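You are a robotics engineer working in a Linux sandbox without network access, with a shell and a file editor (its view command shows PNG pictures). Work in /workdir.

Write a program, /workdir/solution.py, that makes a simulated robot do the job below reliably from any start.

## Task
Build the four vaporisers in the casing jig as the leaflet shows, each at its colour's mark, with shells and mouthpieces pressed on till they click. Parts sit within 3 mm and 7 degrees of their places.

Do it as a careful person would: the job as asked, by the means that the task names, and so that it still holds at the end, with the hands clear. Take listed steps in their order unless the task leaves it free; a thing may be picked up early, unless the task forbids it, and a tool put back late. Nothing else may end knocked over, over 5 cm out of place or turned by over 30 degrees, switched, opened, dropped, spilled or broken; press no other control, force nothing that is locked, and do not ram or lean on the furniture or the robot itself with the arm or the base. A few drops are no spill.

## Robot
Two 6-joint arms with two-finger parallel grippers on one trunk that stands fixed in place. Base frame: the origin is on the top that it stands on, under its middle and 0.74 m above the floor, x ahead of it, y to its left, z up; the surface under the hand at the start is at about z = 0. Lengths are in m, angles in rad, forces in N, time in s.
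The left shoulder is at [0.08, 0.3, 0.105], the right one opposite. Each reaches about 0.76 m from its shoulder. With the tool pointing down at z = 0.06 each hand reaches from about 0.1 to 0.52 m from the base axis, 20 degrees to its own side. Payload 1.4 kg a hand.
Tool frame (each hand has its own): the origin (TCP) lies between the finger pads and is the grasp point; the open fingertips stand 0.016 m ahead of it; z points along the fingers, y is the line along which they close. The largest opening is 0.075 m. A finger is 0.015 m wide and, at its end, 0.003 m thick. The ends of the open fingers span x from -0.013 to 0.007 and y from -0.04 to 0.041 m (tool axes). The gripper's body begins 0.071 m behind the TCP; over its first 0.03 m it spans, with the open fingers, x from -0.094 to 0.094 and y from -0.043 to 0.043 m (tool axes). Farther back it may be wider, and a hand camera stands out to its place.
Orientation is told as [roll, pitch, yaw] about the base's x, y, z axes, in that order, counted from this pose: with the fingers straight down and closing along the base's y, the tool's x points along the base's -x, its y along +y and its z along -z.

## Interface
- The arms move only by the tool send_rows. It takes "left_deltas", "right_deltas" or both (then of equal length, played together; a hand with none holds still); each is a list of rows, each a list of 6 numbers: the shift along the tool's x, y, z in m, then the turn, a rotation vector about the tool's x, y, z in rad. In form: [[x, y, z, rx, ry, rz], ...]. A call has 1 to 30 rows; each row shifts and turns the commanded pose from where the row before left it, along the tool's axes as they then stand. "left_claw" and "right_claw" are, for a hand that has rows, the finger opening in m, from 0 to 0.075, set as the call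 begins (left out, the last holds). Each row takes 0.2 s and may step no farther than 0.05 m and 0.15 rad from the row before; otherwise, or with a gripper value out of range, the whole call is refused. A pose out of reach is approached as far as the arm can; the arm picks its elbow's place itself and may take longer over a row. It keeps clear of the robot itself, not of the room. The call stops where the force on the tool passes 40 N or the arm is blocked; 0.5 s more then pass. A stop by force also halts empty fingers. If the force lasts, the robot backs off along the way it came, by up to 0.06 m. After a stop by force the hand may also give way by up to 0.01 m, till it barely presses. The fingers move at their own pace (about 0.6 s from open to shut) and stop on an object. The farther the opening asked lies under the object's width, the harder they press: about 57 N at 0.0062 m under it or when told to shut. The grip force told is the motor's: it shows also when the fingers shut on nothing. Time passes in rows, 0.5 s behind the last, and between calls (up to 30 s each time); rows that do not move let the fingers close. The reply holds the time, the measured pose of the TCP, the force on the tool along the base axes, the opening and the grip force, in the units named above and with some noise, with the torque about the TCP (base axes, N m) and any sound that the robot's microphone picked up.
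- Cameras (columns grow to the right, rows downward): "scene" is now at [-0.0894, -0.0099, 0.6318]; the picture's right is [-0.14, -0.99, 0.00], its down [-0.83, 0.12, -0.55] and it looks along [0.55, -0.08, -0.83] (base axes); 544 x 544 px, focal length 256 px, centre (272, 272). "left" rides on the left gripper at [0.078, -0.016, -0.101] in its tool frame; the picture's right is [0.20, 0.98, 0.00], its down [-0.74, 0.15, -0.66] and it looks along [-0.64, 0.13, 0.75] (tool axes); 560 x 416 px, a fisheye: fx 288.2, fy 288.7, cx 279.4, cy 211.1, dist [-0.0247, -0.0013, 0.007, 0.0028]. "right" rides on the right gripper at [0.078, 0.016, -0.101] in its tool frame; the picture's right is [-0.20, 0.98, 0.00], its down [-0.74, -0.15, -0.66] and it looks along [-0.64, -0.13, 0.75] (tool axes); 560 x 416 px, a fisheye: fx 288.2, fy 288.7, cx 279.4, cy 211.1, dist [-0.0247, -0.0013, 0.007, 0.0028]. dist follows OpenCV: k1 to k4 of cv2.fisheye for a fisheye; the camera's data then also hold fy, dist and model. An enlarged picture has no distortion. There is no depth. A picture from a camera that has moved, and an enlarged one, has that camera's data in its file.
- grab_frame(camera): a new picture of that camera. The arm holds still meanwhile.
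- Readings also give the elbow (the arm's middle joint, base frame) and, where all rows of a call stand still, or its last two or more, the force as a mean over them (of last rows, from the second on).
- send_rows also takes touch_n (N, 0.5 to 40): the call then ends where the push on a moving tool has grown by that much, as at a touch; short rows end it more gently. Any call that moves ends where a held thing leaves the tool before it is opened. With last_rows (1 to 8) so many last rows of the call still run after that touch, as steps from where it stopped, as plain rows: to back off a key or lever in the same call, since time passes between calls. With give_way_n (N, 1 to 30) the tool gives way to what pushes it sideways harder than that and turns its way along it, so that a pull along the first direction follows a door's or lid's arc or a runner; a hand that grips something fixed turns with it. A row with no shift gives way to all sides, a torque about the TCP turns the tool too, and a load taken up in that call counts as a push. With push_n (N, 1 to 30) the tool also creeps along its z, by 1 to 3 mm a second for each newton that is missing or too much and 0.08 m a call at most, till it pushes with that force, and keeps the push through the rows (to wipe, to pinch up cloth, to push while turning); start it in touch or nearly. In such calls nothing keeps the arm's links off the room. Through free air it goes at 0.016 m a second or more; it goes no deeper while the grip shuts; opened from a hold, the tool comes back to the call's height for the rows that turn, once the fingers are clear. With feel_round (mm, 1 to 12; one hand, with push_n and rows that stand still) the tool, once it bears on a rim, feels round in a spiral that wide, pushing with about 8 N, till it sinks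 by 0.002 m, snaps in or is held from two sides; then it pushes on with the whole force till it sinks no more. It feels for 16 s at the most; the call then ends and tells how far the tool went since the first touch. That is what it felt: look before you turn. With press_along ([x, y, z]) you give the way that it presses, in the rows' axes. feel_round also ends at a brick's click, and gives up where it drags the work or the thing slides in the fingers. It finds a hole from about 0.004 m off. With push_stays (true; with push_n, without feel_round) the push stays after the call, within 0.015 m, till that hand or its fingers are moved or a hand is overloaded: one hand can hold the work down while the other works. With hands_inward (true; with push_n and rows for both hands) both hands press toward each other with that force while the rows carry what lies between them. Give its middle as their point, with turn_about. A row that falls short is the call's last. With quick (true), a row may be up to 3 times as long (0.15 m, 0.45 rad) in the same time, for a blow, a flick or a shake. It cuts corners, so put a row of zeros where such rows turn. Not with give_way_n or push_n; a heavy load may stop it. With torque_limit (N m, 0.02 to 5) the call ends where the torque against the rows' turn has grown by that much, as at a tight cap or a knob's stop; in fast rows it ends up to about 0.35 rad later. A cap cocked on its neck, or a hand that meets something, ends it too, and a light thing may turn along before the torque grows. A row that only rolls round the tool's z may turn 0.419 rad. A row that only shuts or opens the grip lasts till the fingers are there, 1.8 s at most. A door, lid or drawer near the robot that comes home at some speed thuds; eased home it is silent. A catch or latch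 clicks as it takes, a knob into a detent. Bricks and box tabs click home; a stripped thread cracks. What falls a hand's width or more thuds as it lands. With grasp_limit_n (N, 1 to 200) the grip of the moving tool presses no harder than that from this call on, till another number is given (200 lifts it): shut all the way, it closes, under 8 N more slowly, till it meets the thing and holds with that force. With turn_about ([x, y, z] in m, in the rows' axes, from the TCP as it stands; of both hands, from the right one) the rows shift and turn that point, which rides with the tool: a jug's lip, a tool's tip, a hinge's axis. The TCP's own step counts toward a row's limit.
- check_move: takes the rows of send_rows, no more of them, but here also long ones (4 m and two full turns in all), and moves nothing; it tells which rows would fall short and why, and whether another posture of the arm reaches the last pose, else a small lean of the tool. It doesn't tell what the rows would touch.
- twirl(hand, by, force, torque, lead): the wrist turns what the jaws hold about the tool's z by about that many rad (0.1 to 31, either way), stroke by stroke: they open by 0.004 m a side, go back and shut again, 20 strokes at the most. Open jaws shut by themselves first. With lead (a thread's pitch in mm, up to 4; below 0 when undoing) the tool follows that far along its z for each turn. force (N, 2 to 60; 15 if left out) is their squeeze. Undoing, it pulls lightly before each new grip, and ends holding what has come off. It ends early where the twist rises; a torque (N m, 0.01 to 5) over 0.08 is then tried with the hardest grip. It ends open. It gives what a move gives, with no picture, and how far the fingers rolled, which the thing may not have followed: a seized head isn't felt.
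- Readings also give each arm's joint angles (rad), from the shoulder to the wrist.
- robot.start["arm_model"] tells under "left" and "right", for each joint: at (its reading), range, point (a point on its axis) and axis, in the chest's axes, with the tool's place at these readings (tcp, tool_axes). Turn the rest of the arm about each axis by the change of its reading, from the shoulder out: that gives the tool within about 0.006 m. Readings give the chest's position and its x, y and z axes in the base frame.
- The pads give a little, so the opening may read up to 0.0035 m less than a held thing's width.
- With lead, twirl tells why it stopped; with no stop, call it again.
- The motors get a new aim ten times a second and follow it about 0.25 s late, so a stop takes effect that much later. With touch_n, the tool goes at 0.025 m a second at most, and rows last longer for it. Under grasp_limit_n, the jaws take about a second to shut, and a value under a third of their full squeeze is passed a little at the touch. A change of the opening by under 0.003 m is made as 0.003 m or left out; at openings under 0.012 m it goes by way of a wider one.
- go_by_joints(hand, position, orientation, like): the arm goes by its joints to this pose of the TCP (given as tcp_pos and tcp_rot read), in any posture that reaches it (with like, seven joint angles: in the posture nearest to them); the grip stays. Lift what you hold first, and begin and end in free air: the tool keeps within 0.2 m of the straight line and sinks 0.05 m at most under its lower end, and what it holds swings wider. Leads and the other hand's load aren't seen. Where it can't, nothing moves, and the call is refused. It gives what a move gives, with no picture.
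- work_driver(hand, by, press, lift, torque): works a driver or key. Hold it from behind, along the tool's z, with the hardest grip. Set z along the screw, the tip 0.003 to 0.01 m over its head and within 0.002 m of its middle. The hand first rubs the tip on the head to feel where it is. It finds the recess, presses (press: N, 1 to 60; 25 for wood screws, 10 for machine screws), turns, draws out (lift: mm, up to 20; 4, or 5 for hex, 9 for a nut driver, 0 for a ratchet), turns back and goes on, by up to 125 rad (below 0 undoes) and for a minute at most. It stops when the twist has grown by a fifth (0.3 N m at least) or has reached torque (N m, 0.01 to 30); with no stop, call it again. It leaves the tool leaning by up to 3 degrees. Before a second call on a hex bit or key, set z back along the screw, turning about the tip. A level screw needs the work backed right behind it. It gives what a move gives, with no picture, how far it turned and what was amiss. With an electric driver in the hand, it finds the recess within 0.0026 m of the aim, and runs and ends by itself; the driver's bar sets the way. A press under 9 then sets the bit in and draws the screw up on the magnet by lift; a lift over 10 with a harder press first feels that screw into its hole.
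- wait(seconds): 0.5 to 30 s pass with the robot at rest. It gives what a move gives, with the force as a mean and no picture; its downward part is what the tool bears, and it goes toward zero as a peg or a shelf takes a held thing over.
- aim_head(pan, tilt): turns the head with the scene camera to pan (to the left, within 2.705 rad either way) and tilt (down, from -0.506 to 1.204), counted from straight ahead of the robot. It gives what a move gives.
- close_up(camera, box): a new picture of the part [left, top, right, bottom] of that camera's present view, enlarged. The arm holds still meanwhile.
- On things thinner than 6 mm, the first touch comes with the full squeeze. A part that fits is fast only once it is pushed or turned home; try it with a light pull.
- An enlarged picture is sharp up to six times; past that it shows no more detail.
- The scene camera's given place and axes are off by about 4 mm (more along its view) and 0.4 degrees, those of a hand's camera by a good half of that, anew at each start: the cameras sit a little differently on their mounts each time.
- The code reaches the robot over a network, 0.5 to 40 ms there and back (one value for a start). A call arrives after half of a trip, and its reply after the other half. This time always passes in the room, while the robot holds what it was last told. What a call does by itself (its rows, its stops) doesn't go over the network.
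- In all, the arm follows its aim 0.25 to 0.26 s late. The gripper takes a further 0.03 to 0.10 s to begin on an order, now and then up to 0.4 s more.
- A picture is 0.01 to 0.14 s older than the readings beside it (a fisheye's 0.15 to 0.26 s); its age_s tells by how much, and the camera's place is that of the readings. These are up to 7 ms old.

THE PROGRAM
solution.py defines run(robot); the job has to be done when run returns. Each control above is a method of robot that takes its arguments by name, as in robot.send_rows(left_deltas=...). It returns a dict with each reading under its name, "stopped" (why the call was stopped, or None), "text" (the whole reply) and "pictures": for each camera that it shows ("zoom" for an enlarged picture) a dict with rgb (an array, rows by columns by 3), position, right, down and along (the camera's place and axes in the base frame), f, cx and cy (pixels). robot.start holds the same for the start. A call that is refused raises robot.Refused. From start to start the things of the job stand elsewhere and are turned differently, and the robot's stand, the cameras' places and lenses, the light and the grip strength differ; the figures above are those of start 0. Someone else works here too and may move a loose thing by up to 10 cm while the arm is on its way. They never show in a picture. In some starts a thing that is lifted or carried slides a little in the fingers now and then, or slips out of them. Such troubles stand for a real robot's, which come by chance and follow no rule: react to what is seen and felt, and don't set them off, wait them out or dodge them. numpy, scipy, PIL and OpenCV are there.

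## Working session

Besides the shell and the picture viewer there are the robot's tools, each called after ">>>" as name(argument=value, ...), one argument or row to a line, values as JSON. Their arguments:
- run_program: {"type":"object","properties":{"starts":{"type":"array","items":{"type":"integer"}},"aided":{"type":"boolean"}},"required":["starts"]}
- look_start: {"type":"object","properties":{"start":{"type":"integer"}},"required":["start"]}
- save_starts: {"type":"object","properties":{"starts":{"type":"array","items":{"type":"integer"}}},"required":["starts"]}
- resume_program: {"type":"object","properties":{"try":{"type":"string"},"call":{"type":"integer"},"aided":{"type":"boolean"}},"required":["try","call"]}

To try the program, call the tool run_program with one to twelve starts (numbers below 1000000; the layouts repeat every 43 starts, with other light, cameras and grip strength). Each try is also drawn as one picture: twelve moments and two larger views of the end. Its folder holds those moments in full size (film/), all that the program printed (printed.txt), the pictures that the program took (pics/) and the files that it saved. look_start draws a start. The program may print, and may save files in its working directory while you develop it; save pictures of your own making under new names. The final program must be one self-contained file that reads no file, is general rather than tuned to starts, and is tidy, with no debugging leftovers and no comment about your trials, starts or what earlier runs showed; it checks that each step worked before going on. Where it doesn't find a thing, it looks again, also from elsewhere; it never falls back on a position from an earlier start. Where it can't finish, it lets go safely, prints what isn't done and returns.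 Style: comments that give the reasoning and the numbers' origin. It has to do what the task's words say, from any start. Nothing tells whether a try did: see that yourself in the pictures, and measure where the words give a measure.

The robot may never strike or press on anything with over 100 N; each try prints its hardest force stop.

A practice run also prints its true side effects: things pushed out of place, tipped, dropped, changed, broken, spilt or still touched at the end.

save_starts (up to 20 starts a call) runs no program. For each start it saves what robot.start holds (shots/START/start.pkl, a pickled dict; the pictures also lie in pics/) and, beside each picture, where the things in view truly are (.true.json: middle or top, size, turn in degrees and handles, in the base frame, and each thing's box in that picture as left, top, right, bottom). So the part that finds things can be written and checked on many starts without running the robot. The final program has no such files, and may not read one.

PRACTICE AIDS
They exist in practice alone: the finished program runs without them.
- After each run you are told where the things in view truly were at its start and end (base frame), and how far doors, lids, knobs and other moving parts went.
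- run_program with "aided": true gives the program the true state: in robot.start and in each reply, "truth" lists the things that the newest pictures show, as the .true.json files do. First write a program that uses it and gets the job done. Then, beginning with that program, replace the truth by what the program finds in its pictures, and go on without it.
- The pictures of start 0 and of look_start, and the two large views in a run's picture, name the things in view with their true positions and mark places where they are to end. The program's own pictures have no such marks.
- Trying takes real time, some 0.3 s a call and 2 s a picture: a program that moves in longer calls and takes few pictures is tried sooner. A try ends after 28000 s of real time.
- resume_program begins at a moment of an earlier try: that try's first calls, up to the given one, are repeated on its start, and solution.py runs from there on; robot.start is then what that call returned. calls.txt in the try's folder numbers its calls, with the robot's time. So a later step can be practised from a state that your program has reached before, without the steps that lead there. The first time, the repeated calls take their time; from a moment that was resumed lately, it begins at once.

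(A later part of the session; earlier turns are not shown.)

```bash
cd /workdir && cat src/f_arm.py
```

```text
from e_find import *  # DEV

# ---------------------------------------------------------------------------
# The arms. Links and ranges are those of robot.start["arm_model"]; all six joints
# stand at zero with the arm straight up, and functions take stacks of postures.
# ---------------------------------------------------------------------------
AXES = (2, 1, 1, 1, 0, 2)
LINKS = np.array([(0, 0, 0), (20, 0, 0), (0, 0, 264), (-60, 0, 245), (0, 0, 73.9), (0, 0, 0)]) * MM
FLANGE = shift(44 * MM, 0, 166.4 * MM)
KINK = np.arctan2(60, 245)  # the elbow's angle when the arm is stretched
# Each range is cut short of its stop, and the elbow's of the stretched arm.
LOWEST = np.array([-2.5, -1.45, KINK + 0.25, -1.5, -1.42, -2.0])
HIGHEST = np.array([2.5, 1.95, 2.98, 1.5, 1.42, 2.0])
PARKED = np.array([0, -0.45, 1.3, 0.9, 0, 0])  # folded high over its own foot
# Rough weights (link, place along it in m, kg): only the way they bend the joints counts.
WEIGHTS = ((1, 0.13, 1.2), (2, 0.13, 1.0), (3, 0.05, 0.45), (4, 0.0, 0.4), (5, 0.07, 0.7))
REACH = np.array([0.4, 0.45, 0.35, 0.26, 0.24, 0.13])  # about how far a radian of each joint moves the hand
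WIDE = 75 * MM
EMPTY = 3 * MM  # the thinnest thing held, a squeezed seal, keeps the jaws 6 mm apart


class Trouble(Exception):
    """A step went wrong in a way that a new look at the bench may mend."""


class Barred(Trouble):
    """The robot will not take a posture; nothing has moved."""


def link_frames(foot, Q):
    """The pose of each link and, last, of the tool."""
    frames, T = [], foot
    for j, axis in enumerate(AXES):
        a, b = (axis + 1) % 3, (axis + 2) % 3
        M = np.zeros(Q.shape[:-1] + (4, 4)) + shift(*LINKS[j])
        M[..., a, a] = M[..., b, b] = np.cos(Q[..., j])
        M[..., b, a] = np.sin(Q[..., j])
        M[..., a, b] = -M[..., b, a]
        T = T @ M
        frames.append(T)
    return frames + [T @ FLANGE]


def joints_for(foot, T):
    """The joint angles that put the tool at T; NaN where it is too far."""
    T = inv(foot) @ T
    R = T[..., :3, :3]
    wrist = T[..., :3, 3] - R @ FLANGE[:3, 3]
    swing = np.arctan2(wrist[..., 1], wrist[..., 0])
    c, s = np.cos(swing)[..., None], np.sin(swing)[..., None]
    outward, across = c * R[..., 0, :] + s * R[..., 1, :], c * R[..., 1, :] - s * R[..., 0, :]
    pitch = (np.arctan2(outward[..., 2], R[..., 2, 2]) + 1) % (2 * np.pi) - 1
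    x = np.hypot(wrist[..., 0], wrist[..., 1]) - LINKS[1, 0] - LINKS[4, 2] * np.sin(pitch)
    z = wrist[..., 2] - LINKS[4, 2] * np.cos(pitch)
    upper, fore = LINKS[2, 2], norm(LINKS[3])
    cosine = (x * x + z * z - upper ** 2 - fore ** 2) / (2 * upper * fore)
    bend = np.arccos(np.where(np.abs(cosine) <= 1, cosine, np.nan))
    shoulder = np.arctan2(x, z) - np.arctan2(fore * np.sin(bend), upper + fore * np.cos(bend))
    return np.stack([swing, shoulder, bend + KINK, pitch - shoulder - bend - KINK,
                     -np.arcsin(np.clip(across[..., 2], -1, 1)), np.arctan2(across[..., 0], across[..., 1])], -1)


def gravity_torques(Q):
    """What the arm's weight puts on the four middle joints (N m)."""
    frames = link_frames(np.eye(4), Q)
    torques = np.zeros(Q.shape[:-1] + (4,))
    for link, along, mass in WEIGHTS:
        for j in range(1, min(link, 4) + 1):
            lever = frames[link][..., :3, 3] + along * frames[link][..., :3, 2] - frames[j][..., :3, 3]
            axis = frames[j][..., :3, AXES[j]]
            torques[..., j - 1] += 9.81 * mass * (lever[..., 0] * axis[..., 1] - lever[..., 1] * axis[..., 0])
    return torques


def levers(frames, P):
    """For each joint, the torque that a unit of force at point P puts on it, as a row."""
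    return np.stack([np.cross(F[..., :3, axis], P - F[..., :3, 3]) for F, axis in zip(frames, AXES)], -2)


def between(A, B, step, turn=0.1):
    """Poses on the straight way from A to B, without A."""
    d = gap(A, B)
    n = max(1, int(np.ceil(max(norm(d[:3]) / step, norm(d[3:]) / turn))))
    return [nudge(A, d * k / n) for k in range(1, n + 1)]


class Arm:
    """One arm, with what its camera has taught about where its readings are wrong.

    `errors` holds the nudge of the foot (6), the joints' offsets (6), the give of the four
    middle joints under the arm's weight (4) and the nudge of the camera on its mount (6);
    `doubt` is their covariance. Postures and poses are true ones unless called readings.
    """

    # The offsets give the 2 to 6 degrees that the hand is said to be off; most of it is in the wrist.
    DOUBT = np.diag(np.r_[np.array([6, 6, 3]) * MM, np.array([0.4, 0.4, 0.6, 1, 1, 1.2, 3, 3, 3]) * DEG,
                          np.array([0.04, 0.04, 0.2, 0.5]) * DEG, [2.5 * MM] * 3, [0.3 * DEG] * 3] ** 2)
    GIVE = np.array([0.05, 0.05, 0.35, 0.9]) * DEG  # per N m, seen as the camera's sag over many postures
    # N m per rad: from the force read against the command's lead, with the fingers on the bench.
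    STIFFNESS = np.array([300, 260, 300, 13, 13, 10])
    REST = spread(0.7, 0.2)  # what this model leaves unexplained

    def __init__(self, robot, hand):
        self.robot, self.hand, self.reply = robot, hand, robot.start
        self.side = 1 if hand == "left" else -1
        self.errors, self.doubt = np.r_[np.zeros(12), self.GIVE, np.zeros(6)], self.DOUBT.copy()
        self.read_foot = shift(0.06, 0.3 * self.side, 0.105)
        picture = robot.start["pictures"][hand]
        self.gains = white_balance(picture["rgb"])
        self.lens = View(picture, self.gains)
        self.told_mount = inv(self.reading) @ self.lens.C
        self.aim = self.reading  # the commanded pose, by dead reckoning
        self.free_lead = np.zeros(6)
        self.opening = WIDE
        self.held = None  # the part in the fingers
        self.gripped = self.in_hand = None  # its pose in the tool's frame, as it was gripped and as it was seen
        self.seen_well = 0.0  # how sharply it was seen so
        self.sounds, self.calibrated = [], False
        self.barred = np.zeros((0, 6))  # postures that the robot would not take

    def read(self, name):
        return self.reply[f"{self.hand}_{name}"]

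    @property
    def reading(self):
        roll, pitch, yaw = self.read("tcp_rot")
        return pose(rz(yaw) @ ry(pitch) @ rx(roll) @ DOWN, self.read("tcp_pos"))

    @property
    def force(self):
        return np.array(self.reply.get(f"{self.hand}_mean force", self.read("ft_force")))

    @property
    def foot(self):
        return nudge(self.read_foot, self.errors[:6])

    @property
    def mount(self):
        return nudge(self.told_mount, self.errors[16:])

    @property
    def posture(self):
        Q = joints_for(self.read_foot, self.reading)
        return Q + self.bend(Q, self.errors)

    @property
    def tool(self):
        return link_frames(self.foot, self.posture)[-1]

    @property
    def load(self):
        """The shape of the held part. The pads give by 1.3 mm under the full grip of about 52 N."""
        if self.held.kind is SEAL:
            width = self.read("gripper_width") + (0.4 + 0.017 * self.read("grasp_force")) * MM
            return squeezed_seal(int(np.abs(self.gripped[1, :2]).argmax()), round(width, 4))
        return self.held.shape

    @property
    def carried(self):
        """The pose of the held part."""
        return self.tool @ self.in_hand

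    @staticmethod
    def bend(Q, errors):
        """True joint angles less their readings."""
        bend = np.zeros(Q.shape) + errors[6:12]
        bend[..., 1:5] += errors[12:16] * gravity_torques(Q)
        return bend

    def camera(self, errors=None, Q=None):
        """The camera's pose, at the present or other joint readings."""
        errors = self.errors if errors is None else errors
        Q = joints_for(self.read_foot, self.reading) if Q is None else Q
        tool = link_frames(nudge(self.read_foot, errors[:6]), Q + self.bend(Q, errors))[-1]
        return tool @ nudge(self.told_mount, errors[16:])

    def as_read(self, Q):
        return Q - self.bend(Q - self.bend(Q, self.errors), self.errors)

    def from_barred(self, Q):
        """How far postures are from the nearest barred one, counted as at the hand."""
        return np.linalg.norm((Q[..., None, :] - self.barred) * REACH, axis=-1).min(-1, initial=1.0)

    def strain(self, Q):
        """0 for an easy posture, 1 or more at the ends of the joints' ranges, inf beyond them.
        With elbow and wrist folded tight, or with the arm right across the front of the pole, there
        is little room to mend a mishap."""
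        near = (0.5 * ramp(Q[..., 2] + Q[..., 3], 3.35, 3.8) + ramp(-self.side * Q[..., 0], 1.3, 1.65)
                + 2 * ramp(-self.from_barred(Q), -0.08, -0.02))
        Q = Q - self.errors[6:12]
        spare = np.minimum(Q - LOWEST, HIGHEST - Q).min(-1)
        return np.where(spare > 0, ramp(-spare, -0.25, 0) ** 2 + near, np.inf)

    # -- Moving ---------------------------------------------------------------

    def rows(self, poses):
        """The argument of a call that takes the command through these poses."""
        steps = [inv(A) @ B for A, B in zip([self.aim, *poses], poses)]
        return {f"{self.hand}_deltas": [[float(x) for x in (*D[:3, 3], *rotvec(D[:3, :3]))] for D in steps]}

    def refuses(self, path, then):
        """Asks the robot whether it would go along a path and then to a few more postures; the first
        that it would not take is barred."""
        Q = np.vstack([path[::-(len(path) // 25 + 1)][::-1], *then])
        text = self.robot.check_move(**self.rows(link_frames(self.read_foot, self.as_read(Q))[-1]))["text"]
        short = re.search(r"short: row (\d+)", text)
        if short:
            dev.say("   ?", text[:200], len(Q))  # DEV
            self.barred = np.vstack([self.barred, Q[int(short[1]) - 1]])
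        return bool(short)

    def send(self, poses, opening=None, retreat=True, **options):
        """Commands the poses one per row; returns why the arm stopped short, or None."""
        if opening is not None:
            self.opening = float(np.clip(opening, 0, WIDE))
            options[f"{self.hand}_claw"] = self.opening
        origin = self.aim
        for first in range(0, len(poses), 30):
            start, chunk = self.aim, poses[first:first + 30]
            self.reply = self.robot.send_rows(**self.rows(chunk), **options)
            self.aim, text = chunk[-1], self.reply["text"]
            self.sounds += [word for word in ("snap", "click", "thud") if word in text]
            dev.reply(self)  # DEV
            short = re.search(r"out of reach.*?row (\d+)", text)
            why = self.reply["stopped"] or (short and "out of reach")
            if why and "row's line" in text:
                way = gap(start, self.aim)
                share = (self.reading - start)[:3, 3] @ way[:3] / (way[:3] @ way[:3] + 1e-12)
                self.aim = nudge(start, way * min(share, 1))
            elif why or "push_n" in options:
                self.aim = self.reading
            if self.held and ("left the tool" in text or self.read("gripper_width") < EMPTY):
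                part, self.held = self.held, None
                part.lose(apply(self.tool @ self.in_hand, part.shape.centre))
                raise Trouble(f"the {part.name} slipped out of the {self.hand} hand")
            if short and retreat:  # that posture is barred, and two rows back there is room to go round it
                row = first + int(short[1]) - 1
                Q = joints_for(self.read_foot, np.array([poses[row], self.reading]))
                Q = Q[np.isnan(Q[0]).any() * 1]
                self.barred = np.vstack([self.barred, Q + self.bend(Q, self.errors)])
                way = [self.aim, *[origin, *poses][max(row - 1, 0):row + 1][::-1]]
                self.send([T for A, B in zip(way, way[1:]) for T in between(A, B, 0.03)], retreat=False)
            if why:
                return why
        return None

    def stay(self, rows=1, opening=None, **options):
        return self.send([self.aim] * rows, opening, **options)

    def follow(self, path, opening=None):
        """Goes through true postures, one per row."""
        lag = gap(self.aim, self.reading)
        if norm(lag[:3]) > 4 * MM or norm(lag[3:]) > 1.5 * DEG:  # more than friction explains
            self.aim = self.reading
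        poses = [self.aim]
        for T in link_frames(self.read_foot, self.as_read(np.array(path)))[-1]:
            poses += between(poses[-1], T, 0.049, 0.148)
        why = self.send(poses[1:] + poses[-1:], opening)
        if not why and norm(self.force) > 12:  # in free air it reads under 5 N
            why, self.barred = "it leans on something", np.vstack([self.barred, self.posture])
            self.send(poses[-2:-5:-1])
        if why:
            raise Trouble(f"the {self.hand} arm stopped on its way: {why}")

    def reading_for(self, T):
        Q = joints_for(self.foot, T)
        if np.isnan(Q).any():
            raise Trouble(f"the {self.hand} arm is too short")
        return link_frames(self.read_foot, self.as_read(Q))[-1]

    def line(self, *stops, start=None, step=12 * MM, opening=None, rest=0, **options):
        """Goes straight from stop to stop. The command keeps its present lead over the tool, which
        counts as being at `start` if that is given: so it does not pull at what guides it."""
        poses, start = [self.aim], self.reading if start is None else self.reading_for(start)
        for T in stops:
            poses += between(poses[-1], nudge(self.aim, gap(start, self.reading_for(T))), step)
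        return self.send(poses[1:] + poses[-1:] * rest, opening, **options)

    def bear(self, point, newtons):
        """Presses down harder on a point by so much, without pushing it sideways.

        Each joint is a spring, so its command has to lead by its torque over its stiffness.
        """
        Q = joints_for(self.read_foot, self.reading)
        torques = -newtons * levers(link_frames(self.foot, self.posture), point)[:, 2]
        lead = gap(self.reading, link_frames(self.read_foot, Q + torques / self.STIFFNESS)[-1])
        poses = between(self.aim, nudge(self.aim, lead), 2 * MM)
        return self.send(poses + poses[-1:])

    def ease(self):
        """Takes the push off: the command goes back to the lead that it had in free air."""
        return self.send(between(self.aim, nudge(self.reading, self.free_lead), 4 * MM))

    def sink(self, T, depths, limit=3.5):
        """From pose T, goes down to each depth in turn till it meets something; True if it has.

        The arm gives by about 4 N for each mm, so short steps keep the touch gentle. The robot's
        own stop at a touch is fooled by the joints' friction, and shifts the hand sideways.
        """
        for above, depth in zip([0, *depths], depths):
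            guard = dict(touch_n=12) if depth - above > 4 * MM else {}
            why = self.line(shift(z=-depth) @ T, start=shift(z=-above) @ T, step=5 * MM if guard else 1.3 * MM, **guard)
            dev.say("      sink %.1f" % (depth / MM), dev.six(gap(T, self.tool)), self.force)  # DEV
            if why or self.force[2] > limit:
                return True
        return False

    def settle(self, T, near=0.5 * MM):
        """Friction leaves each move off by about 0.5 mm, at random: tries again till it is near.
        Returns why the arm stopped short, or None."""
        for _ in range(3):
            off = gap(self.tool, T) * [1, 1, 0.6, 1, 1, 1]
            if (norm(off[:3]) < near and norm(off[3:]) < 0.7 * DEG) or norm(self.force) > 9:
                break
            if why := self.line(T):
                return why
        self.free_lead = gap(self.reading, self.aim)
        return None

    # -- Looking --------------------------------------------------------------

    def look(self, points=None, margin=0.0):
        """A picture that holds the points with a margin, enlarged if they allow it."""
        C, side = self.camera(), np.inf
        if points is not None:
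            P = apply(inv(C), points)
            uv = self.lens.project(P)
            side = max(np.ptp(uv, axis=0).max() + 2 * margin * self.lens.f[0] / norm(P.mean(0)), 100)
        if side > self.lens.size.min():
            picture = self.robot.grab_frame(camera=self.hand)["pictures"][self.hand]
        else:
            low = np.clip((uv.min(0) + uv.max(0) - side) / 2, 0, self.lens.size - side)
            box = [float(x) for x in (*low, *(low + side))]
            picture = self.robot.close_up(camera=self.hand, box=box)["pictures"]["zoom"]
        self.gains = white_balance(picture["rgb"], self.gains)
        return View(picture, self.gains, C)

    def screens(self):
        """The fingers and what they hold, as things that hide others from the camera."""
        things = [Thing("fingers", fingers_shape(round(self.read("gripper_width"), 4)), self.tool)]
        return things + ([Thing("load", self.load, self.carried)] if self.held else [])

    def slopes(self, seen):
        """How a pose in the camera's frame, seen(errors), changes with each of the errors."""
        now = seen(self.errors)
        return np.stack([gap(now, seen(self.errors + 1e-5 * e)) for e in np.eye(len(self.errors))], 1) / 1e-5

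    def learn(self, slopes, prior, guess, fit):
        """A Kalman step on the errors, from a fit that began at guess +- prior."""
        lever = self.doubt @ slopes.T
        self.errors = self.errors + lever @ np.linalg.solve(prior, gap(guess, fit.T))
        self.doubt = self.doubt - lever @ np.linalg.solve(np.eye(6) + fit.info @ prior, fit.info) @ lever.T
        self.doubt = (self.doubt + self.doubt.T) / 2
        self.doubt[:16, :16] += 5e-4 * self.DOUBT[:16, :16]  # never grow too sure of a rough model

    def learn_mount(self):
        """Finds the camera's place on the hand from the fingers' outline; True if that worked."""
        fingers = self.screens()[0]
        view = self.look(apply(fingers.T, np.vstack([p.corners for p in fingers.shape.pieces[1::3]])), 22 * MM)
        slopes = self.slopes(lambda errors: inv(nudge(self.told_mount, errors[16:])))
        guess, prior = inv(self.mount), slopes @ self.doubt @ slopes.T + spread(0.2, 0.1)
        slack = 1.5 * MM + 3 * np.sqrt(prior[0, 0])
        fit = Fit(view, fingers.shape, guess, prior, slack=slack)
        dev.fit(view, fit, "fingers")  # DEV
        if fit.support > 0.6:
            self.learn(slopes, prior, guess, fit)
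        return fit.support > 0.6

    def find(self, view, shape, T, doubt, others, trust=0.65):
        """Fits a thing that is believed at T +- doubt, and learns from it if the fit is good.

        The result's `world` is where this arm has to go to meet the thing, its own errors
        included, and `doubt` the covariance of that.
        """
        Q = joints_for(self.read_foot, self.reading)
        slopes = self.slopes(lambda errors: inv(self.camera(errors, Q)) @ T)
        back = inv(self.camera())
        R = turn6(back[:3, :3])
        guess, prior = back @ T, slopes @ self.doubt @ slopes.T + self.REST + R @ doubt @ R.T
        slack = 1.5 * MM + 2.5 * np.sqrt(prior[0, 0] + prior[1, 1])
        others = [(o.shape, back @ o.T) for o in list(others) + self.screens()]
        fit = best_fit(view, shape, guess, prior, others, slack)
        off = gap(guess, fit.T)
        fit.surprise = float(np.sqrt(off @ np.linalg.solve(prior, off)))
        if fit.support > trust and fit.count > 40 and fit.surprise < 5:
            self.learn(slopes, prior, guess, fit)
        view.C = self.camera()
        fit.world = view.C @ fit.T
        fit.doubt = R.T @ np.linalg.inv(fit.info + np.linalg.inv(prior)) @ R
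        return fit
```

```bash
cd /workdir && cat src/h_bench.py; cat src/devlog.py
```

```text
from g_plan import *  # DEV


# ---------------------------------------------------------------------------
# The bench: what stands where, as the cameras last saw it.
# ---------------------------------------------------------------------------
NARROW = 14 * MM  # fingers this close hide little from their camera
HIGH = 95 * MM  # over a core that was not seen, even one that stands on the jig


class Nest:
    """A place in the jig, and the parts built in it so far."""

    def __init__(self, jig, k, colour):
        self.T, self.colour, self.parts = jig.T @ shift((k - 1.5) * PITCH * MM, 0, PLATE * MM), colour, []
        self.doubtful, self.troubles = False, 0

    @property
    def kind(self):
        """What goes in next; None when it is complete."""
        return STEPS[len(self.parts)] if len(self.parts) < len(STEPS) else None

    def takes(self, part):
        return part.kind is self.kind and part.paint in (self.colour, WHITE)

    def seats(self, kind):
        """The ways round that a part may sit, over the cap as that lies."""
        T = self.under(self.parts[0].T if self.parts else self.T, self.T) @ shift(z=kind.level)
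        return [T, T @ HALF_TURN][:1 + kind.symmetric]

    def under(self, T, like):
        """The upright pose on the plate under pose T, the same way round as pose `like`."""
        M = inv(self.T) @ T
        yaw = wrap(np.arctan2(M[1, 0], M[0, 0]), np.pi) + np.pi * (like[:3, 0] @ self.T[:3, 0] < 0)
        return self.T @ pose(rz(yaw), (*M[:2, 3], 0))

    def begun(self, part):
        """The seat of a part that is already on its way there, and needs only a push."""
        for seat in self.seats(part.kind) if part.kind.clicks else ():
            height = np.clip(part.T[2, 3] - seat[2, 3], 0, part.kind.lips[0] - 2 * MM)
            if within(shift(z=height) @ seat, part.T, (0, 0, 0), 4 * MM, 7):
                return seat
        return None


class Bench:
    def __init__(self, robot):
        self.robot, self.rng = robot, np.random.default_rng(0)
        self.arms = [Arm(robot, hand) for hand in ("left", "right")]
        self.parts, self.nests = new_parts(), []
        self.jig, self.furniture = None, []
        self.base = [Thing("pole", POLE_FOOT, shift(5 * MM))] + [
            Thing("plate", ARM_PLATE, shift(*arm.read_foot[:2, 3])) for arm in self.arms]
        self.out = None  # the arm that is not parked
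        self.misread = []  # what the scene camera took for a part, and a hand's camera did not

    def things(self, without=None):
        """All that stands on the bench."""
        held = [arm.held for arm in self.arms]
        return [t for t in self.base + self.furniture + self.parts
                if t.T is not None and t is not without and t not in held]

    def near(self, point, without=None):
        return [t for t in self.things(without) if t.shape.radius < 0.2 and norm(t.middle - point) < t.shape.radius + 0.12]

    def loose(self):
        """The parts that are not built in, and whose places are known."""
        built = [part for nest in self.nests for part in nest.parts]
        return [part for part in self.parts if part.T is not None and part not in built]

    def missing(self):
        return [part for part in self.parts if part.T is None]

    def distrust(self, part, reading):
        """From now on, only a hand's camera is believed about a part at that place."""
        self.misread.append(Thing(part.name, part.shape, reading.T))
        part.lose(reading.middle)

    def space(self, arm, floor=0.0):
        return Space(arm, self.arms[arm is self.arms[0]], self.things(), floor)

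    # -- Getting about ----------------------------------------------------------

    def travel(self, arm, Q, opening=None, floor=0.0, then=()):
        """Takes an arm to a posture through free air, after parking the other. It sets out only if
        the robot would go on from there to the postures `then`, too."""
        if self.out not in (None, arm):
            self.park()
        self.out = arm
        load = (arm.load, arm.in_hand) if arm.held else None
        width = arm.read("gripper_width") if opening is None else max(opening, arm.opening)
        space = self.space(arm, floor)
        try:
            for _ in range(6):
                path = space.route(arm.posture, Q, width, load, self.rng)
                if not arm.refuses(path, then):
                    break
                if arm.from_barred(np.array([Q, *then])).min() < 5 * MM:
                    raise Barred(f"the {arm.hand} arm would meet the robot itself")
        except Trouble:
            if space.room(arm.posture, width, load) < 5 * MM:  # hemmed in: straight up is the way out
                arm.line(shift(z=40 * MM) @ arm.tool @ shift(z=-15 * MM), step=8 * MM, rest=1)
            raise
        if load:  # DEV
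            dev.say("   carry", len(path), "rows, top %.0f" % (link_frames(arm.foot, path)[-1][:, 2, 3].max() / MM))  # DEV
        arm.follow(path, opening)

    def go(self, arm, *stops, opening=None):
        """Travels to the first of the poses that the tool has to reach."""
        Q = joints_for(arm.foot, np.array(stops))
        if np.isnan(Q).any():
            raise Trouble(f"the {arm.hand} arm is too short")
        self.travel(arm, Q[0], opening, then=Q[1:])

    def park(self):
        if self.out:
            self.travel(self.out, PARKED)
            self.out = None

    def unfold(self):
        """From the start, both hands go straight up and back; nothing has been seen yet."""
        for arm in self.arms:
            if self.jig is None and norm((arm.posture - PARKED) * REACH) > 0.05:
                arm.learn_mount()
                Q = np.linspace(arm.posture, PARKED, 40)
                arm.follow(self.space(arm).timed(Q, np.full(len(Q), FAR)), 40 * MM)

    # -- The scene camera -------------------------------------------------------

    def overview(self, pan=0.0, tilt=1.05):
        """One sharp picture of the bench, put together from enlarged tiles; None without a jig in it."""
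        self.robot.aim_head(pan=pan, tilt=tilt)
        frame = self.robot.grab_frame(camera="scene")["pictures"]["scene"]
        gains = white_balance(frame["rgb"][200:350, 200:350])
        coarse = View(frame, gains)
        jig = self.jig.T if self.jig else find_jig(coarse)
        if jig is None:
            return None
        corners = [(x, jig[1, 3] + y, 0) for x in (-0.05, 0.62) for y in (-0.5, 0.42)]
        uv = np.clip(coarse.pixels(np.array(corners)), 0, coarse.size - 1)
        low, high = uv.min(0) - (0, 12), uv.max(0)
        f = 1000  # gives about 1.3 px per mm at the bench
        zoom, tile = f / frame["f"], coarse.size[0] * frame["f"] / f
        centre = (np.array([frame["cx"], frame["cy"]]) - low) * zoom
        size = tuple(int(n) for n in (high - low) * zoom)
        image, tiles = np.zeros((size[1], size[0], 3), np.uint8), [frame]
        counts = np.ceil((high - low) / (0.98 * tile)).astype(int)
        for u, v in itertools.product(*(np.linspace(a, max(a, b - tile), n) for a, b, n in zip(low, high, counts))):
            u, v = np.clip((u, v), 0, coarse.size - tile)
            box = [float(x) for x in (u, v, u + tile, v + tile)]
            tiles.append(self.robot.close_up(camera="scene", box=box)["pictures"]["zoom"])
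        for picture in tiles:
            k = f / picture["f"]
            M = np.c_[k * np.eye(2), centre - 0.5 - k * (np.array([picture["cx"], picture["cy"]]) - 0.5)]
            cv2.warpAffine(picture["rgb"], M, size, image, cv2.INTER_LINEAR, cv2.BORDER_TRANSPARENT)
        view = View(dict(frame, rgb=image, f=f, cx=centre[0], cy=centre[1]), gains)
        # The jig lies level on the bench, which tells how the camera truly sits.
        prior = spread([6, 6, 12], 0.4, view.C[:3, :3]) + spread(0, [0, 0, 3])
        fit = locate(view, JIG, jig, prior, [part for part in self.parts if part.T is not None], 8 * MM)
        dev.say("jig support", fit.support)  # DEV
        if fit.support < 0.4:
            return None
        if self.jig is None:
            P, ray = fit.world[:3, 3], fit.world[:3, 3] - view.C[:3, 3]
            self.jig = Thing("jig", JIG, pose(rz(np.arctan2(fit.world[1, 0], fit.world[0, 0])), P - ray * P[2] / ray[2]))
            self.nests = [Nest(self.jig, k, colour) for k, colour in enumerate(COLOURS)]
        view.C = self.jig.T @ inv(fit.T)
        return view

    def furnish(self, view):
        """Rack, leaflet and the next station's lid are sought where the station's plan has them,
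        counted from the jig; the walls belong to the bench that the jig is screwed to."""
        self.furniture = [self.jig]
        for name, shape, place, play in (("rack", RACK, (0, 0.114), 15), ("leaflet", LEAFLET, (0, 0.218), 15),
                                         ("lid", LID, (-0.42, 0.045), 8)):
            fit = locate(view, shape, self.jig.T @ shift(*place), spread([play, play, 0.5], [0.1, 0.1, 3]), slack=2 * play * MM)
            dev.say(name, fit.support, dev.six(gap(self.jig.T @ shift(*place), fit.world)))  # DEV
            self.furniture.append(Thing(name, shape, fit.world))
        for size, place in (((100, 1400), (0.572, 0)), ((2000, 100), (0, 0.462)), ((420, 420), (-0.7, 0.18))):
            height = 900 if 100 in size else 150
            self.furniture.append(Thing("wall", Shape([block(MIXED, 0, height, *size)], spacing=1), self.jig.T @ shift(*place)))

    def zone(self, P, margin=0.0):
        """Whether a part of this job can be at P: between lid and wall, and not behind the leaflet."""
        x, y, _ = apply(inv(self.jig.T), P)
        return (-0.37 + margin < x < 0.52 - margin and y + margin < (0.225 if abs(x) < 0.21 + margin else 0.4)
                and P[0] > -0.08 + margin)

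    def robot_screens(self):
        """The robot as it hides the bench from a camera."""
        screens = [self.base[0]]
        for arm in self.arms:
            screens.append(Thing("foot", ARM_FOOT, shift(*arm.read_foot[:2, 3])))
            screens.append(Thing("upper arm", UPPER_ARM, link_frames(arm.foot, arm.posture)[1]))
        return screens

    def gone(self, view, screens, part):
        """Whether a view shows that a part is not where it was thought."""
        others = self.near(part.middle, part) + screens
        corners = apply(part.T, part.shape.corners)
        if in_sight(view, view.C, corners[corners[:, 2] > part.middle[2]], others).mean() < 0.7:
            return False
        fit = locate(view, part.shape, part.T, spread(2.5, 2), others, 6 * MM, fine=False)
        if fit.support < 0.6:  # DEV
            dev.say("   doubt", part.name, "%.2f" % fit.support, fit.count, dev.six(gap(part.T, fit.world)))  # DEV
        return fit.support < 0.45 or not within(part.T, fit.world, part.shape.centre, 7 * MM, 12)

    def search(self, view, screens, distance, parts, askew=False):
        """Seeks missing parts in a view. Returns the places of the paint that is still unexplained."""
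        search = Search(view, self.furniture[:3] + self.base[1:], screens, self.zone, distance, askew)
        for part in search.run(parts, [part for part in self.parts if part.T is not None]):
            part.clicked = False
            dev.say("found", part.name, (part.middle * 1e3).round(), "tilt", round(np.arccos(part.T[2, 2]) / DEG), "askew" * askew)  # DEV
        gain = search.gains()
        return [P for paint in {part.paint for part in parts if part.T is None} for _, _, P in search.patches(gain, paint)]

    def survey(self):
        """Checks the whole bench with the scene camera. Returns the view and what hides things in it."""
        self.park()
        views = (self.overview(*aim) for aim in ((0, 1.05), (-0.3, 0.95), (0.3, 0.95)))
        view = next((view for view in views if view is not None), None)
        if view is None:
            raise Trouble("the jig is not to be seen")
        self.furnish(view)
        screens = self.robot_screens()
        for part in [part for part in self.loose() if self.gone(view, screens, part)]:
            part.lose()
        for nest in self.nests:  # while the top part is in its place, so are those under it
            top = [part for part in nest.parts if part.kind is not SEAL][-1:]
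            nest.doubtful |= any(self.gone(view, screens, part) for part in top)
        return view, screens

    # -- The hand cameras -------------------------------------------------------

    def calibrate(self, arm):
        """Shows the arm the jig from the postures that teach it most."""
        space = self.space(arm, HIGH)
        choices = np.vstack([space.vantages(self.jig.T[:3, 3], (0.22, far), self.rng)[:40] for far in (0.29, 0.4)])
        good, mounted = 0, 0

        def worth(Q):
            read = arm.as_read(Q)
            slopes = arm.slopes(lambda errors: inv(arm.camera(errors, read)) @ self.jig.T)
            far = norm(arm.camera(None, read)[:3, 3] - self.jig.T[:3, 3]) / 0.25
            return (np.linalg.slogdet(slopes @ arm.doubt @ slopes.T + arm.REST * far ** 2)[1] - 12 * np.log(far)
                    - 2 * norm((Q - arm.posture) * REACH))

        for _ in range(min(10, len(choices))):
            best = np.argmax([worth(Q) for Q in choices])
            self.travel(arm, choices[best], NARROW if mounted else 40 * MM, HIGH)
            choices = np.delete(choices, best, 0)
            if mounted < 2:
                mounted += arm.learn_mount()
            view = arm.look(apply(self.jig.T, JIG.corners) if good else None, 20 * MM)
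            before = arm.camera()  # DEV
            fit = arm.find(view, JIG, self.jig.T, np.zeros((6, 6)), self.things(self.jig), trust=0.55)
            dev.fit(view, fit, "calibrate")  # DEV
            dev.say("   surprise %.1f" % fit.surprise, dev.six(gap(before, arm.camera())), "left", dev.six(gap(self.jig.T, fit.world)))  # DEV
            good += fit.support > 0.55 and fit.surprise < 5
            if good == 5:
                break
        dev.say(arm.hand, dev.six(arm.errors[:6]), arm.errors[6:16] / DEG, dev.six(arm.errors[16:]))  # DEV
        if good < 3:
            raise Trouble(f"the {arm.hand} hand's camera does not find the jig")
        arm.calibrated = True

    def go_and_see(self, point, distances, points, weights, things, floor=0.0):
        """Takes a hand's camera to where it sees most of the weighted points past the things.
        Returns that arm, or None if neither has a view of the point."""
        options = []
        for arm in self.arms:
            for Q in self.space(arm, floor).vantages(point, distances, self.rng)[:16]:
                tool = link_frames(arm.foot, Q)[-1]
                seen = in_sight(arm.lens, tool @ arm.mount, points, things + [Thing("fingers", fingers_shape(NARROW), tool)])
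                options.append((weights[seen].sum() * (1 if arm is self.out else 0.9), arm, Q))
        if not options:
            return None
        _, arm, Q = max(options, key=lambda option: option[0])
        self.travel(arm, Q, NARROW, floor)
        return arm

    def scout(self, view, screens, hints, looks):
        """Seeks the missing parts with the hands' cameras: where there are hints of them, such as
        unexplained paint, where they were last seen, and where the scene camera's view could not see."""
        cells = np.array([(x, y, 10 * MM) for x in np.arange(-0.06, 0.62, 0.02) for y in np.arange(-0.85, 0.85, 0.02)
                          if self.zone((x, y, 0)) and np.hypot(x - 0.06, abs(y) - 0.3) < 0.7])
        cells[room_among(self.furniture[:2], np.c_[cells, np.zeros(len(cells))]) < 20 * MM, 2] = 25 * MM
        free = room_among(self.things() + screens, np.c_[cells, np.zeros(len(cells))]) > 0
        blur = np.exp(-0.5 * (cdist(cells, cells) / 0.04) ** 2)

        def around(P, radius):
            return 0.0 if P is None else np.exp(-0.5 * (np.linalg.norm((cells - P)[:, :2], axis=1) / radius) ** 2)

        # Things are seldom put down level with the arms' feet or behind them.
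        hidden = np.where(in_sight(view, view.C, cells, self.things() + screens), 0.05, 1.0) \
            * (0.15 + ramp(cells[:, 0], -0.02, 0.08))
        for _ in range(looks):
            missing = self.missing()
            if not missing:
                return
            hinted = sum(8 * around(P, 0.02) for P in hints)
            weights = free * sum(part.unseen * (hidden * (1 + 5 * around(part.last_seen, 0.12))
                                                + 3 * around(part.last_seen, 0.04) + hinted) for part in missing)
            point = cells[(blur @ weights).argmax()]
            close, fade = around(point, 0.11) > 0.6, 1 - 0.6 * around(point, 0.04)
            for part in missing:
                part.unseen = part.unseen * fade
            arm = self.go_and_see(point, (0.21, 0.3), cells[close], weights[close],
                                  self.things() + self.robot_screens()[1::2], HIGH)
            if arm is None:
                continue
            view, screens = arm.look(cells[close], 15 * MM), self.robot_screens() + arm.screens()
            for part in self.loose():
                if norm(part.middle - point) < 0.11 and self.gone(view, screens, part):
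                    part.lose()
            for askew in (False, True):
                patches = self.search(view, screens, norm(point - view.C[:3, 3]), self.missing(), askew)
            hints = hints + [P for P in patches if all(norm(P - Q) > 0.03 for Q in hints)]
            seen = close & in_sight(view, view.C, cells, self.things() + screens, 30)
            for part in missing:
                part.unseen = part.unseen * np.where(seen, 0.15, 1)
            dev.scene(view, self.parts, screens)  # DEV
"""Development logging; not part of the solution."""
import os, pickle, time, re, sys, io
import numpy as np, cv2
np.set_printoptions(precision=2, suppress=True, linewidth=200)
ON=False; n=0; clock=0.0; T0=time.time(); file=None; CFG={}; calls=0; ROBOT=None
class OverTime(BaseException): pass
class Proxy:
    def __init__(s,robot): s._r=robot; s.start=robot.start; s.Refused=robot.Refused
    def __getattr__(s,name):
        f=getattr(s._r,name)
        def call(**k):
            global calls,clock
            if time.time()-T0>CFG['LIMIT']: raise OverTime()
            r=f(**k); calls+=1; clock=r.get('clock',clock); s.last=r
            return r
        return call
def begin(robot):
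    global ON,file,ROBOT
    ON=True; file=open('dev.txt','w'); os.makedirs('fits',exist_ok=True)
    exec(open('/workdir/dev/cfg.py').read(),CFG); ROBOT=Proxy(robot); return ROBOT
def say(*a):
    if ON: print('%4.0f %4.0f'%(clock,time.time()-T0),*a,file=file,flush=True)
def reply(arm):
    for l in arm.reply['text'].split('\n'):
        if not re.match(r'(left|right)[_ ](tcp|ft|mean|gripper|grasp|joint|elbow)|clock|chest|head|stops so far',l): say('   !',l[:260])
    if ON: pickle.dump((calls,arm.hand,arm.aim,{k:v for k,v in arm.reply.items() if k not in('pictures','truth')}),open('replies.pkl','ab'))
def six(d): return '(%s)mm (%s)deg'%(' '.join('%.1f'%(x*1e3) for x in d[:3]),' '.join('%.1f'%np.degrees(x) for x in d[3:]))
def registry():
    import c_parts as c
    R={k:getattr(c,k) for k in dir(c) if isinstance(getattr(c,k),(c.Shape,c.Kind))}
    for k,kind in list(R.items()):
        if isinstance(kind,c.Kind): R.update({f'{k}.{p}':s for p,s in kind.shapes.items()})
    return R
def _view(pic,gains,C):
    from d_view import View
    return View(pic,gains,C)
def dump(obj,path):
    import c_parts as c, d_view
    names={id(v):k for k,v in registry().items()}
    class P(pickle.Pickler):
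        def persistent_id(s,o):
            if id(o) in names: return names[id(o)]
            if isinstance(o,Proxy): return 'ROBOT'
            if isinstance(o,c.Shape) and hasattr(o,'opening'): return 'fingers %r'%o.opening
        def reducer_override(s,o):
            if isinstance(o,d_view.View): return _view,(*o.made_of,o.C)
            if isinstance(o,d_view.Outline): return int,()
            return NotImplemented
    with open(path,'wb') as f: P(f).dump(obj)
def load(path):
    import c_parts as c
    R=registry()
    class U(pickle.Unpickler):
        def persistent_load(s,k): return ROBOT if k=='ROBOT' else c.fingers_shape(float(k.split()[1].replace('np.float64(','').strip(')'))) if k.startswith('fingers') else R[k]
    return U(open(path,'rb')).load()
def checkpoint(tag,*state):
    if ON and CFG.get('CHECK',1) and ROBOT is not None: dump(state,'ck%04d.pkl'%calls); say('   CK',calls,tag)
def resume():
    global calls
    calls=int(re.search(r'ck(\d+)',CFG['RESUME']).group(1)); return load('/workdir/runs/'+CFG['RESUME'])
def picture(view): return np.ascontiguousarray(np.clip(view.image*125,0,255).astype('u1')[...,::-1])
def overlay(im,fits):
    for f in fits:
        if hasattr(f,'outline') and f.count:
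            f.outline.move(f.T)
            for (u,v),m,g in zip(f.outline.uv,f.miss,f.found):
                cv2.circle(im,(int(u*16),int(v*16)),14,(255,0,255) if g>.5 and abs(m)<2 else (0,255,255),-1,cv2.LINE_AA,4)
    return im
def fit(view,fits,tag):
    global n
    if not ON: return
    fits=fits if isinstance(fits,(list,tuple)) else [fits]
    im=overlay(picture(view),fits)
    n+=1; cv2.putText(im,'%d %s %.0fs'%(n,tag,clock),(4,16),0,0.5,(255,255,255),1,cv2.LINE_AA)
    cv2.imwrite('fits/%03d.jpg'%n,im,[1,88])
    dump((tag,view,fits),'fits/%03d.pkl'%n)
    say('   #%d'%n,tag,' '.join('sup %.2f n %d'%(f.support,f.count) for f in fits))
def scene(view,parts,*more):
    if not ON: return
    global n
    from d_view import Outline,inv
    im=picture(view)
    for p in parts:
        if p.T is not None:
            for u,v in Outline(view,p.shape,inv(view.C)@p.T,most=60).uv: cv2.circle(im,(int(u*16),int(v*16)),14,(255,0,255),-1,cv2.LINE_AA,4)
    n+=1; cv2.imwrite('fits/%03d.jpg'%n,im,[1,88]); dump(('scene',view,parts,*more),'fits/%03d.pkl'%n)
    say('   #%d scene; missing'%n,[p.name for p in parts if p.T is None])
def start_number(): return int(re.search(r'start(\d+)',os.getcwd()).group(1))
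def choose(job): return [job.nests[k] for k in CFG.get('NESTS',{}).get(start_number(),range(4))]
def truth(name=''):
    """aided runs: what the newest pictures show"""
    return [(t['name'],t['centre'],t.get('tilt'),t.get('yaw')) for t in ROBOT.last.get('truth') or [] if name in t['name']][:2]
def own(A,B):
    """B seen from A, in A's axes"""
    from a_geom import gap,turn6
    return six(turn6(A[:3,:3].T)@gap(A,B))
def move(m,tag):
    say(tag,m.part.name,m.arm.hand,"cost %.1f width %.0f height %.0f lean %.0f"%(m.cost,m.width*1e3,m.height*1e3,np.degrees(np.arccos(np.clip(-m.G[2,2],-1,1)))),"final" if m.rest is None else "via tilt %.0f at %s"%(np.degrees(np.arccos(np.clip(m.target[2,2],-1,1))),(m.rest[:2,3]*1e3).round()))
def trouble(t,job):
    import traceback
    say('TROUBLE',t)
    if type(t).__name__!='Trouble': say(traceback.format_exc())
def versus(arm,tag):
    """aided: the held part as reckoned, and truly"""
    from a_geom import apply
    if arm.held.kind.name not in CFG.get('VERSUS',()): return
    T=arm.tool@arm.in_hand; c=apply(T,arm.held.shape.centre); v=arm.look(apply(T,arm.held.shape.corners),0.02); fit(v,[],tag)
    t=min(ROBOT.last.get('truth') or [],key=lambda t:np.linalg.norm(np.array(t['centre'])-c),default=None)
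    if t: say('   versus',tag,(c*1e3).round(1),'tilt %.1f'%np.degrees(np.arccos(T[2,2])),'true',t['centre'],t.get('tilt'))
```

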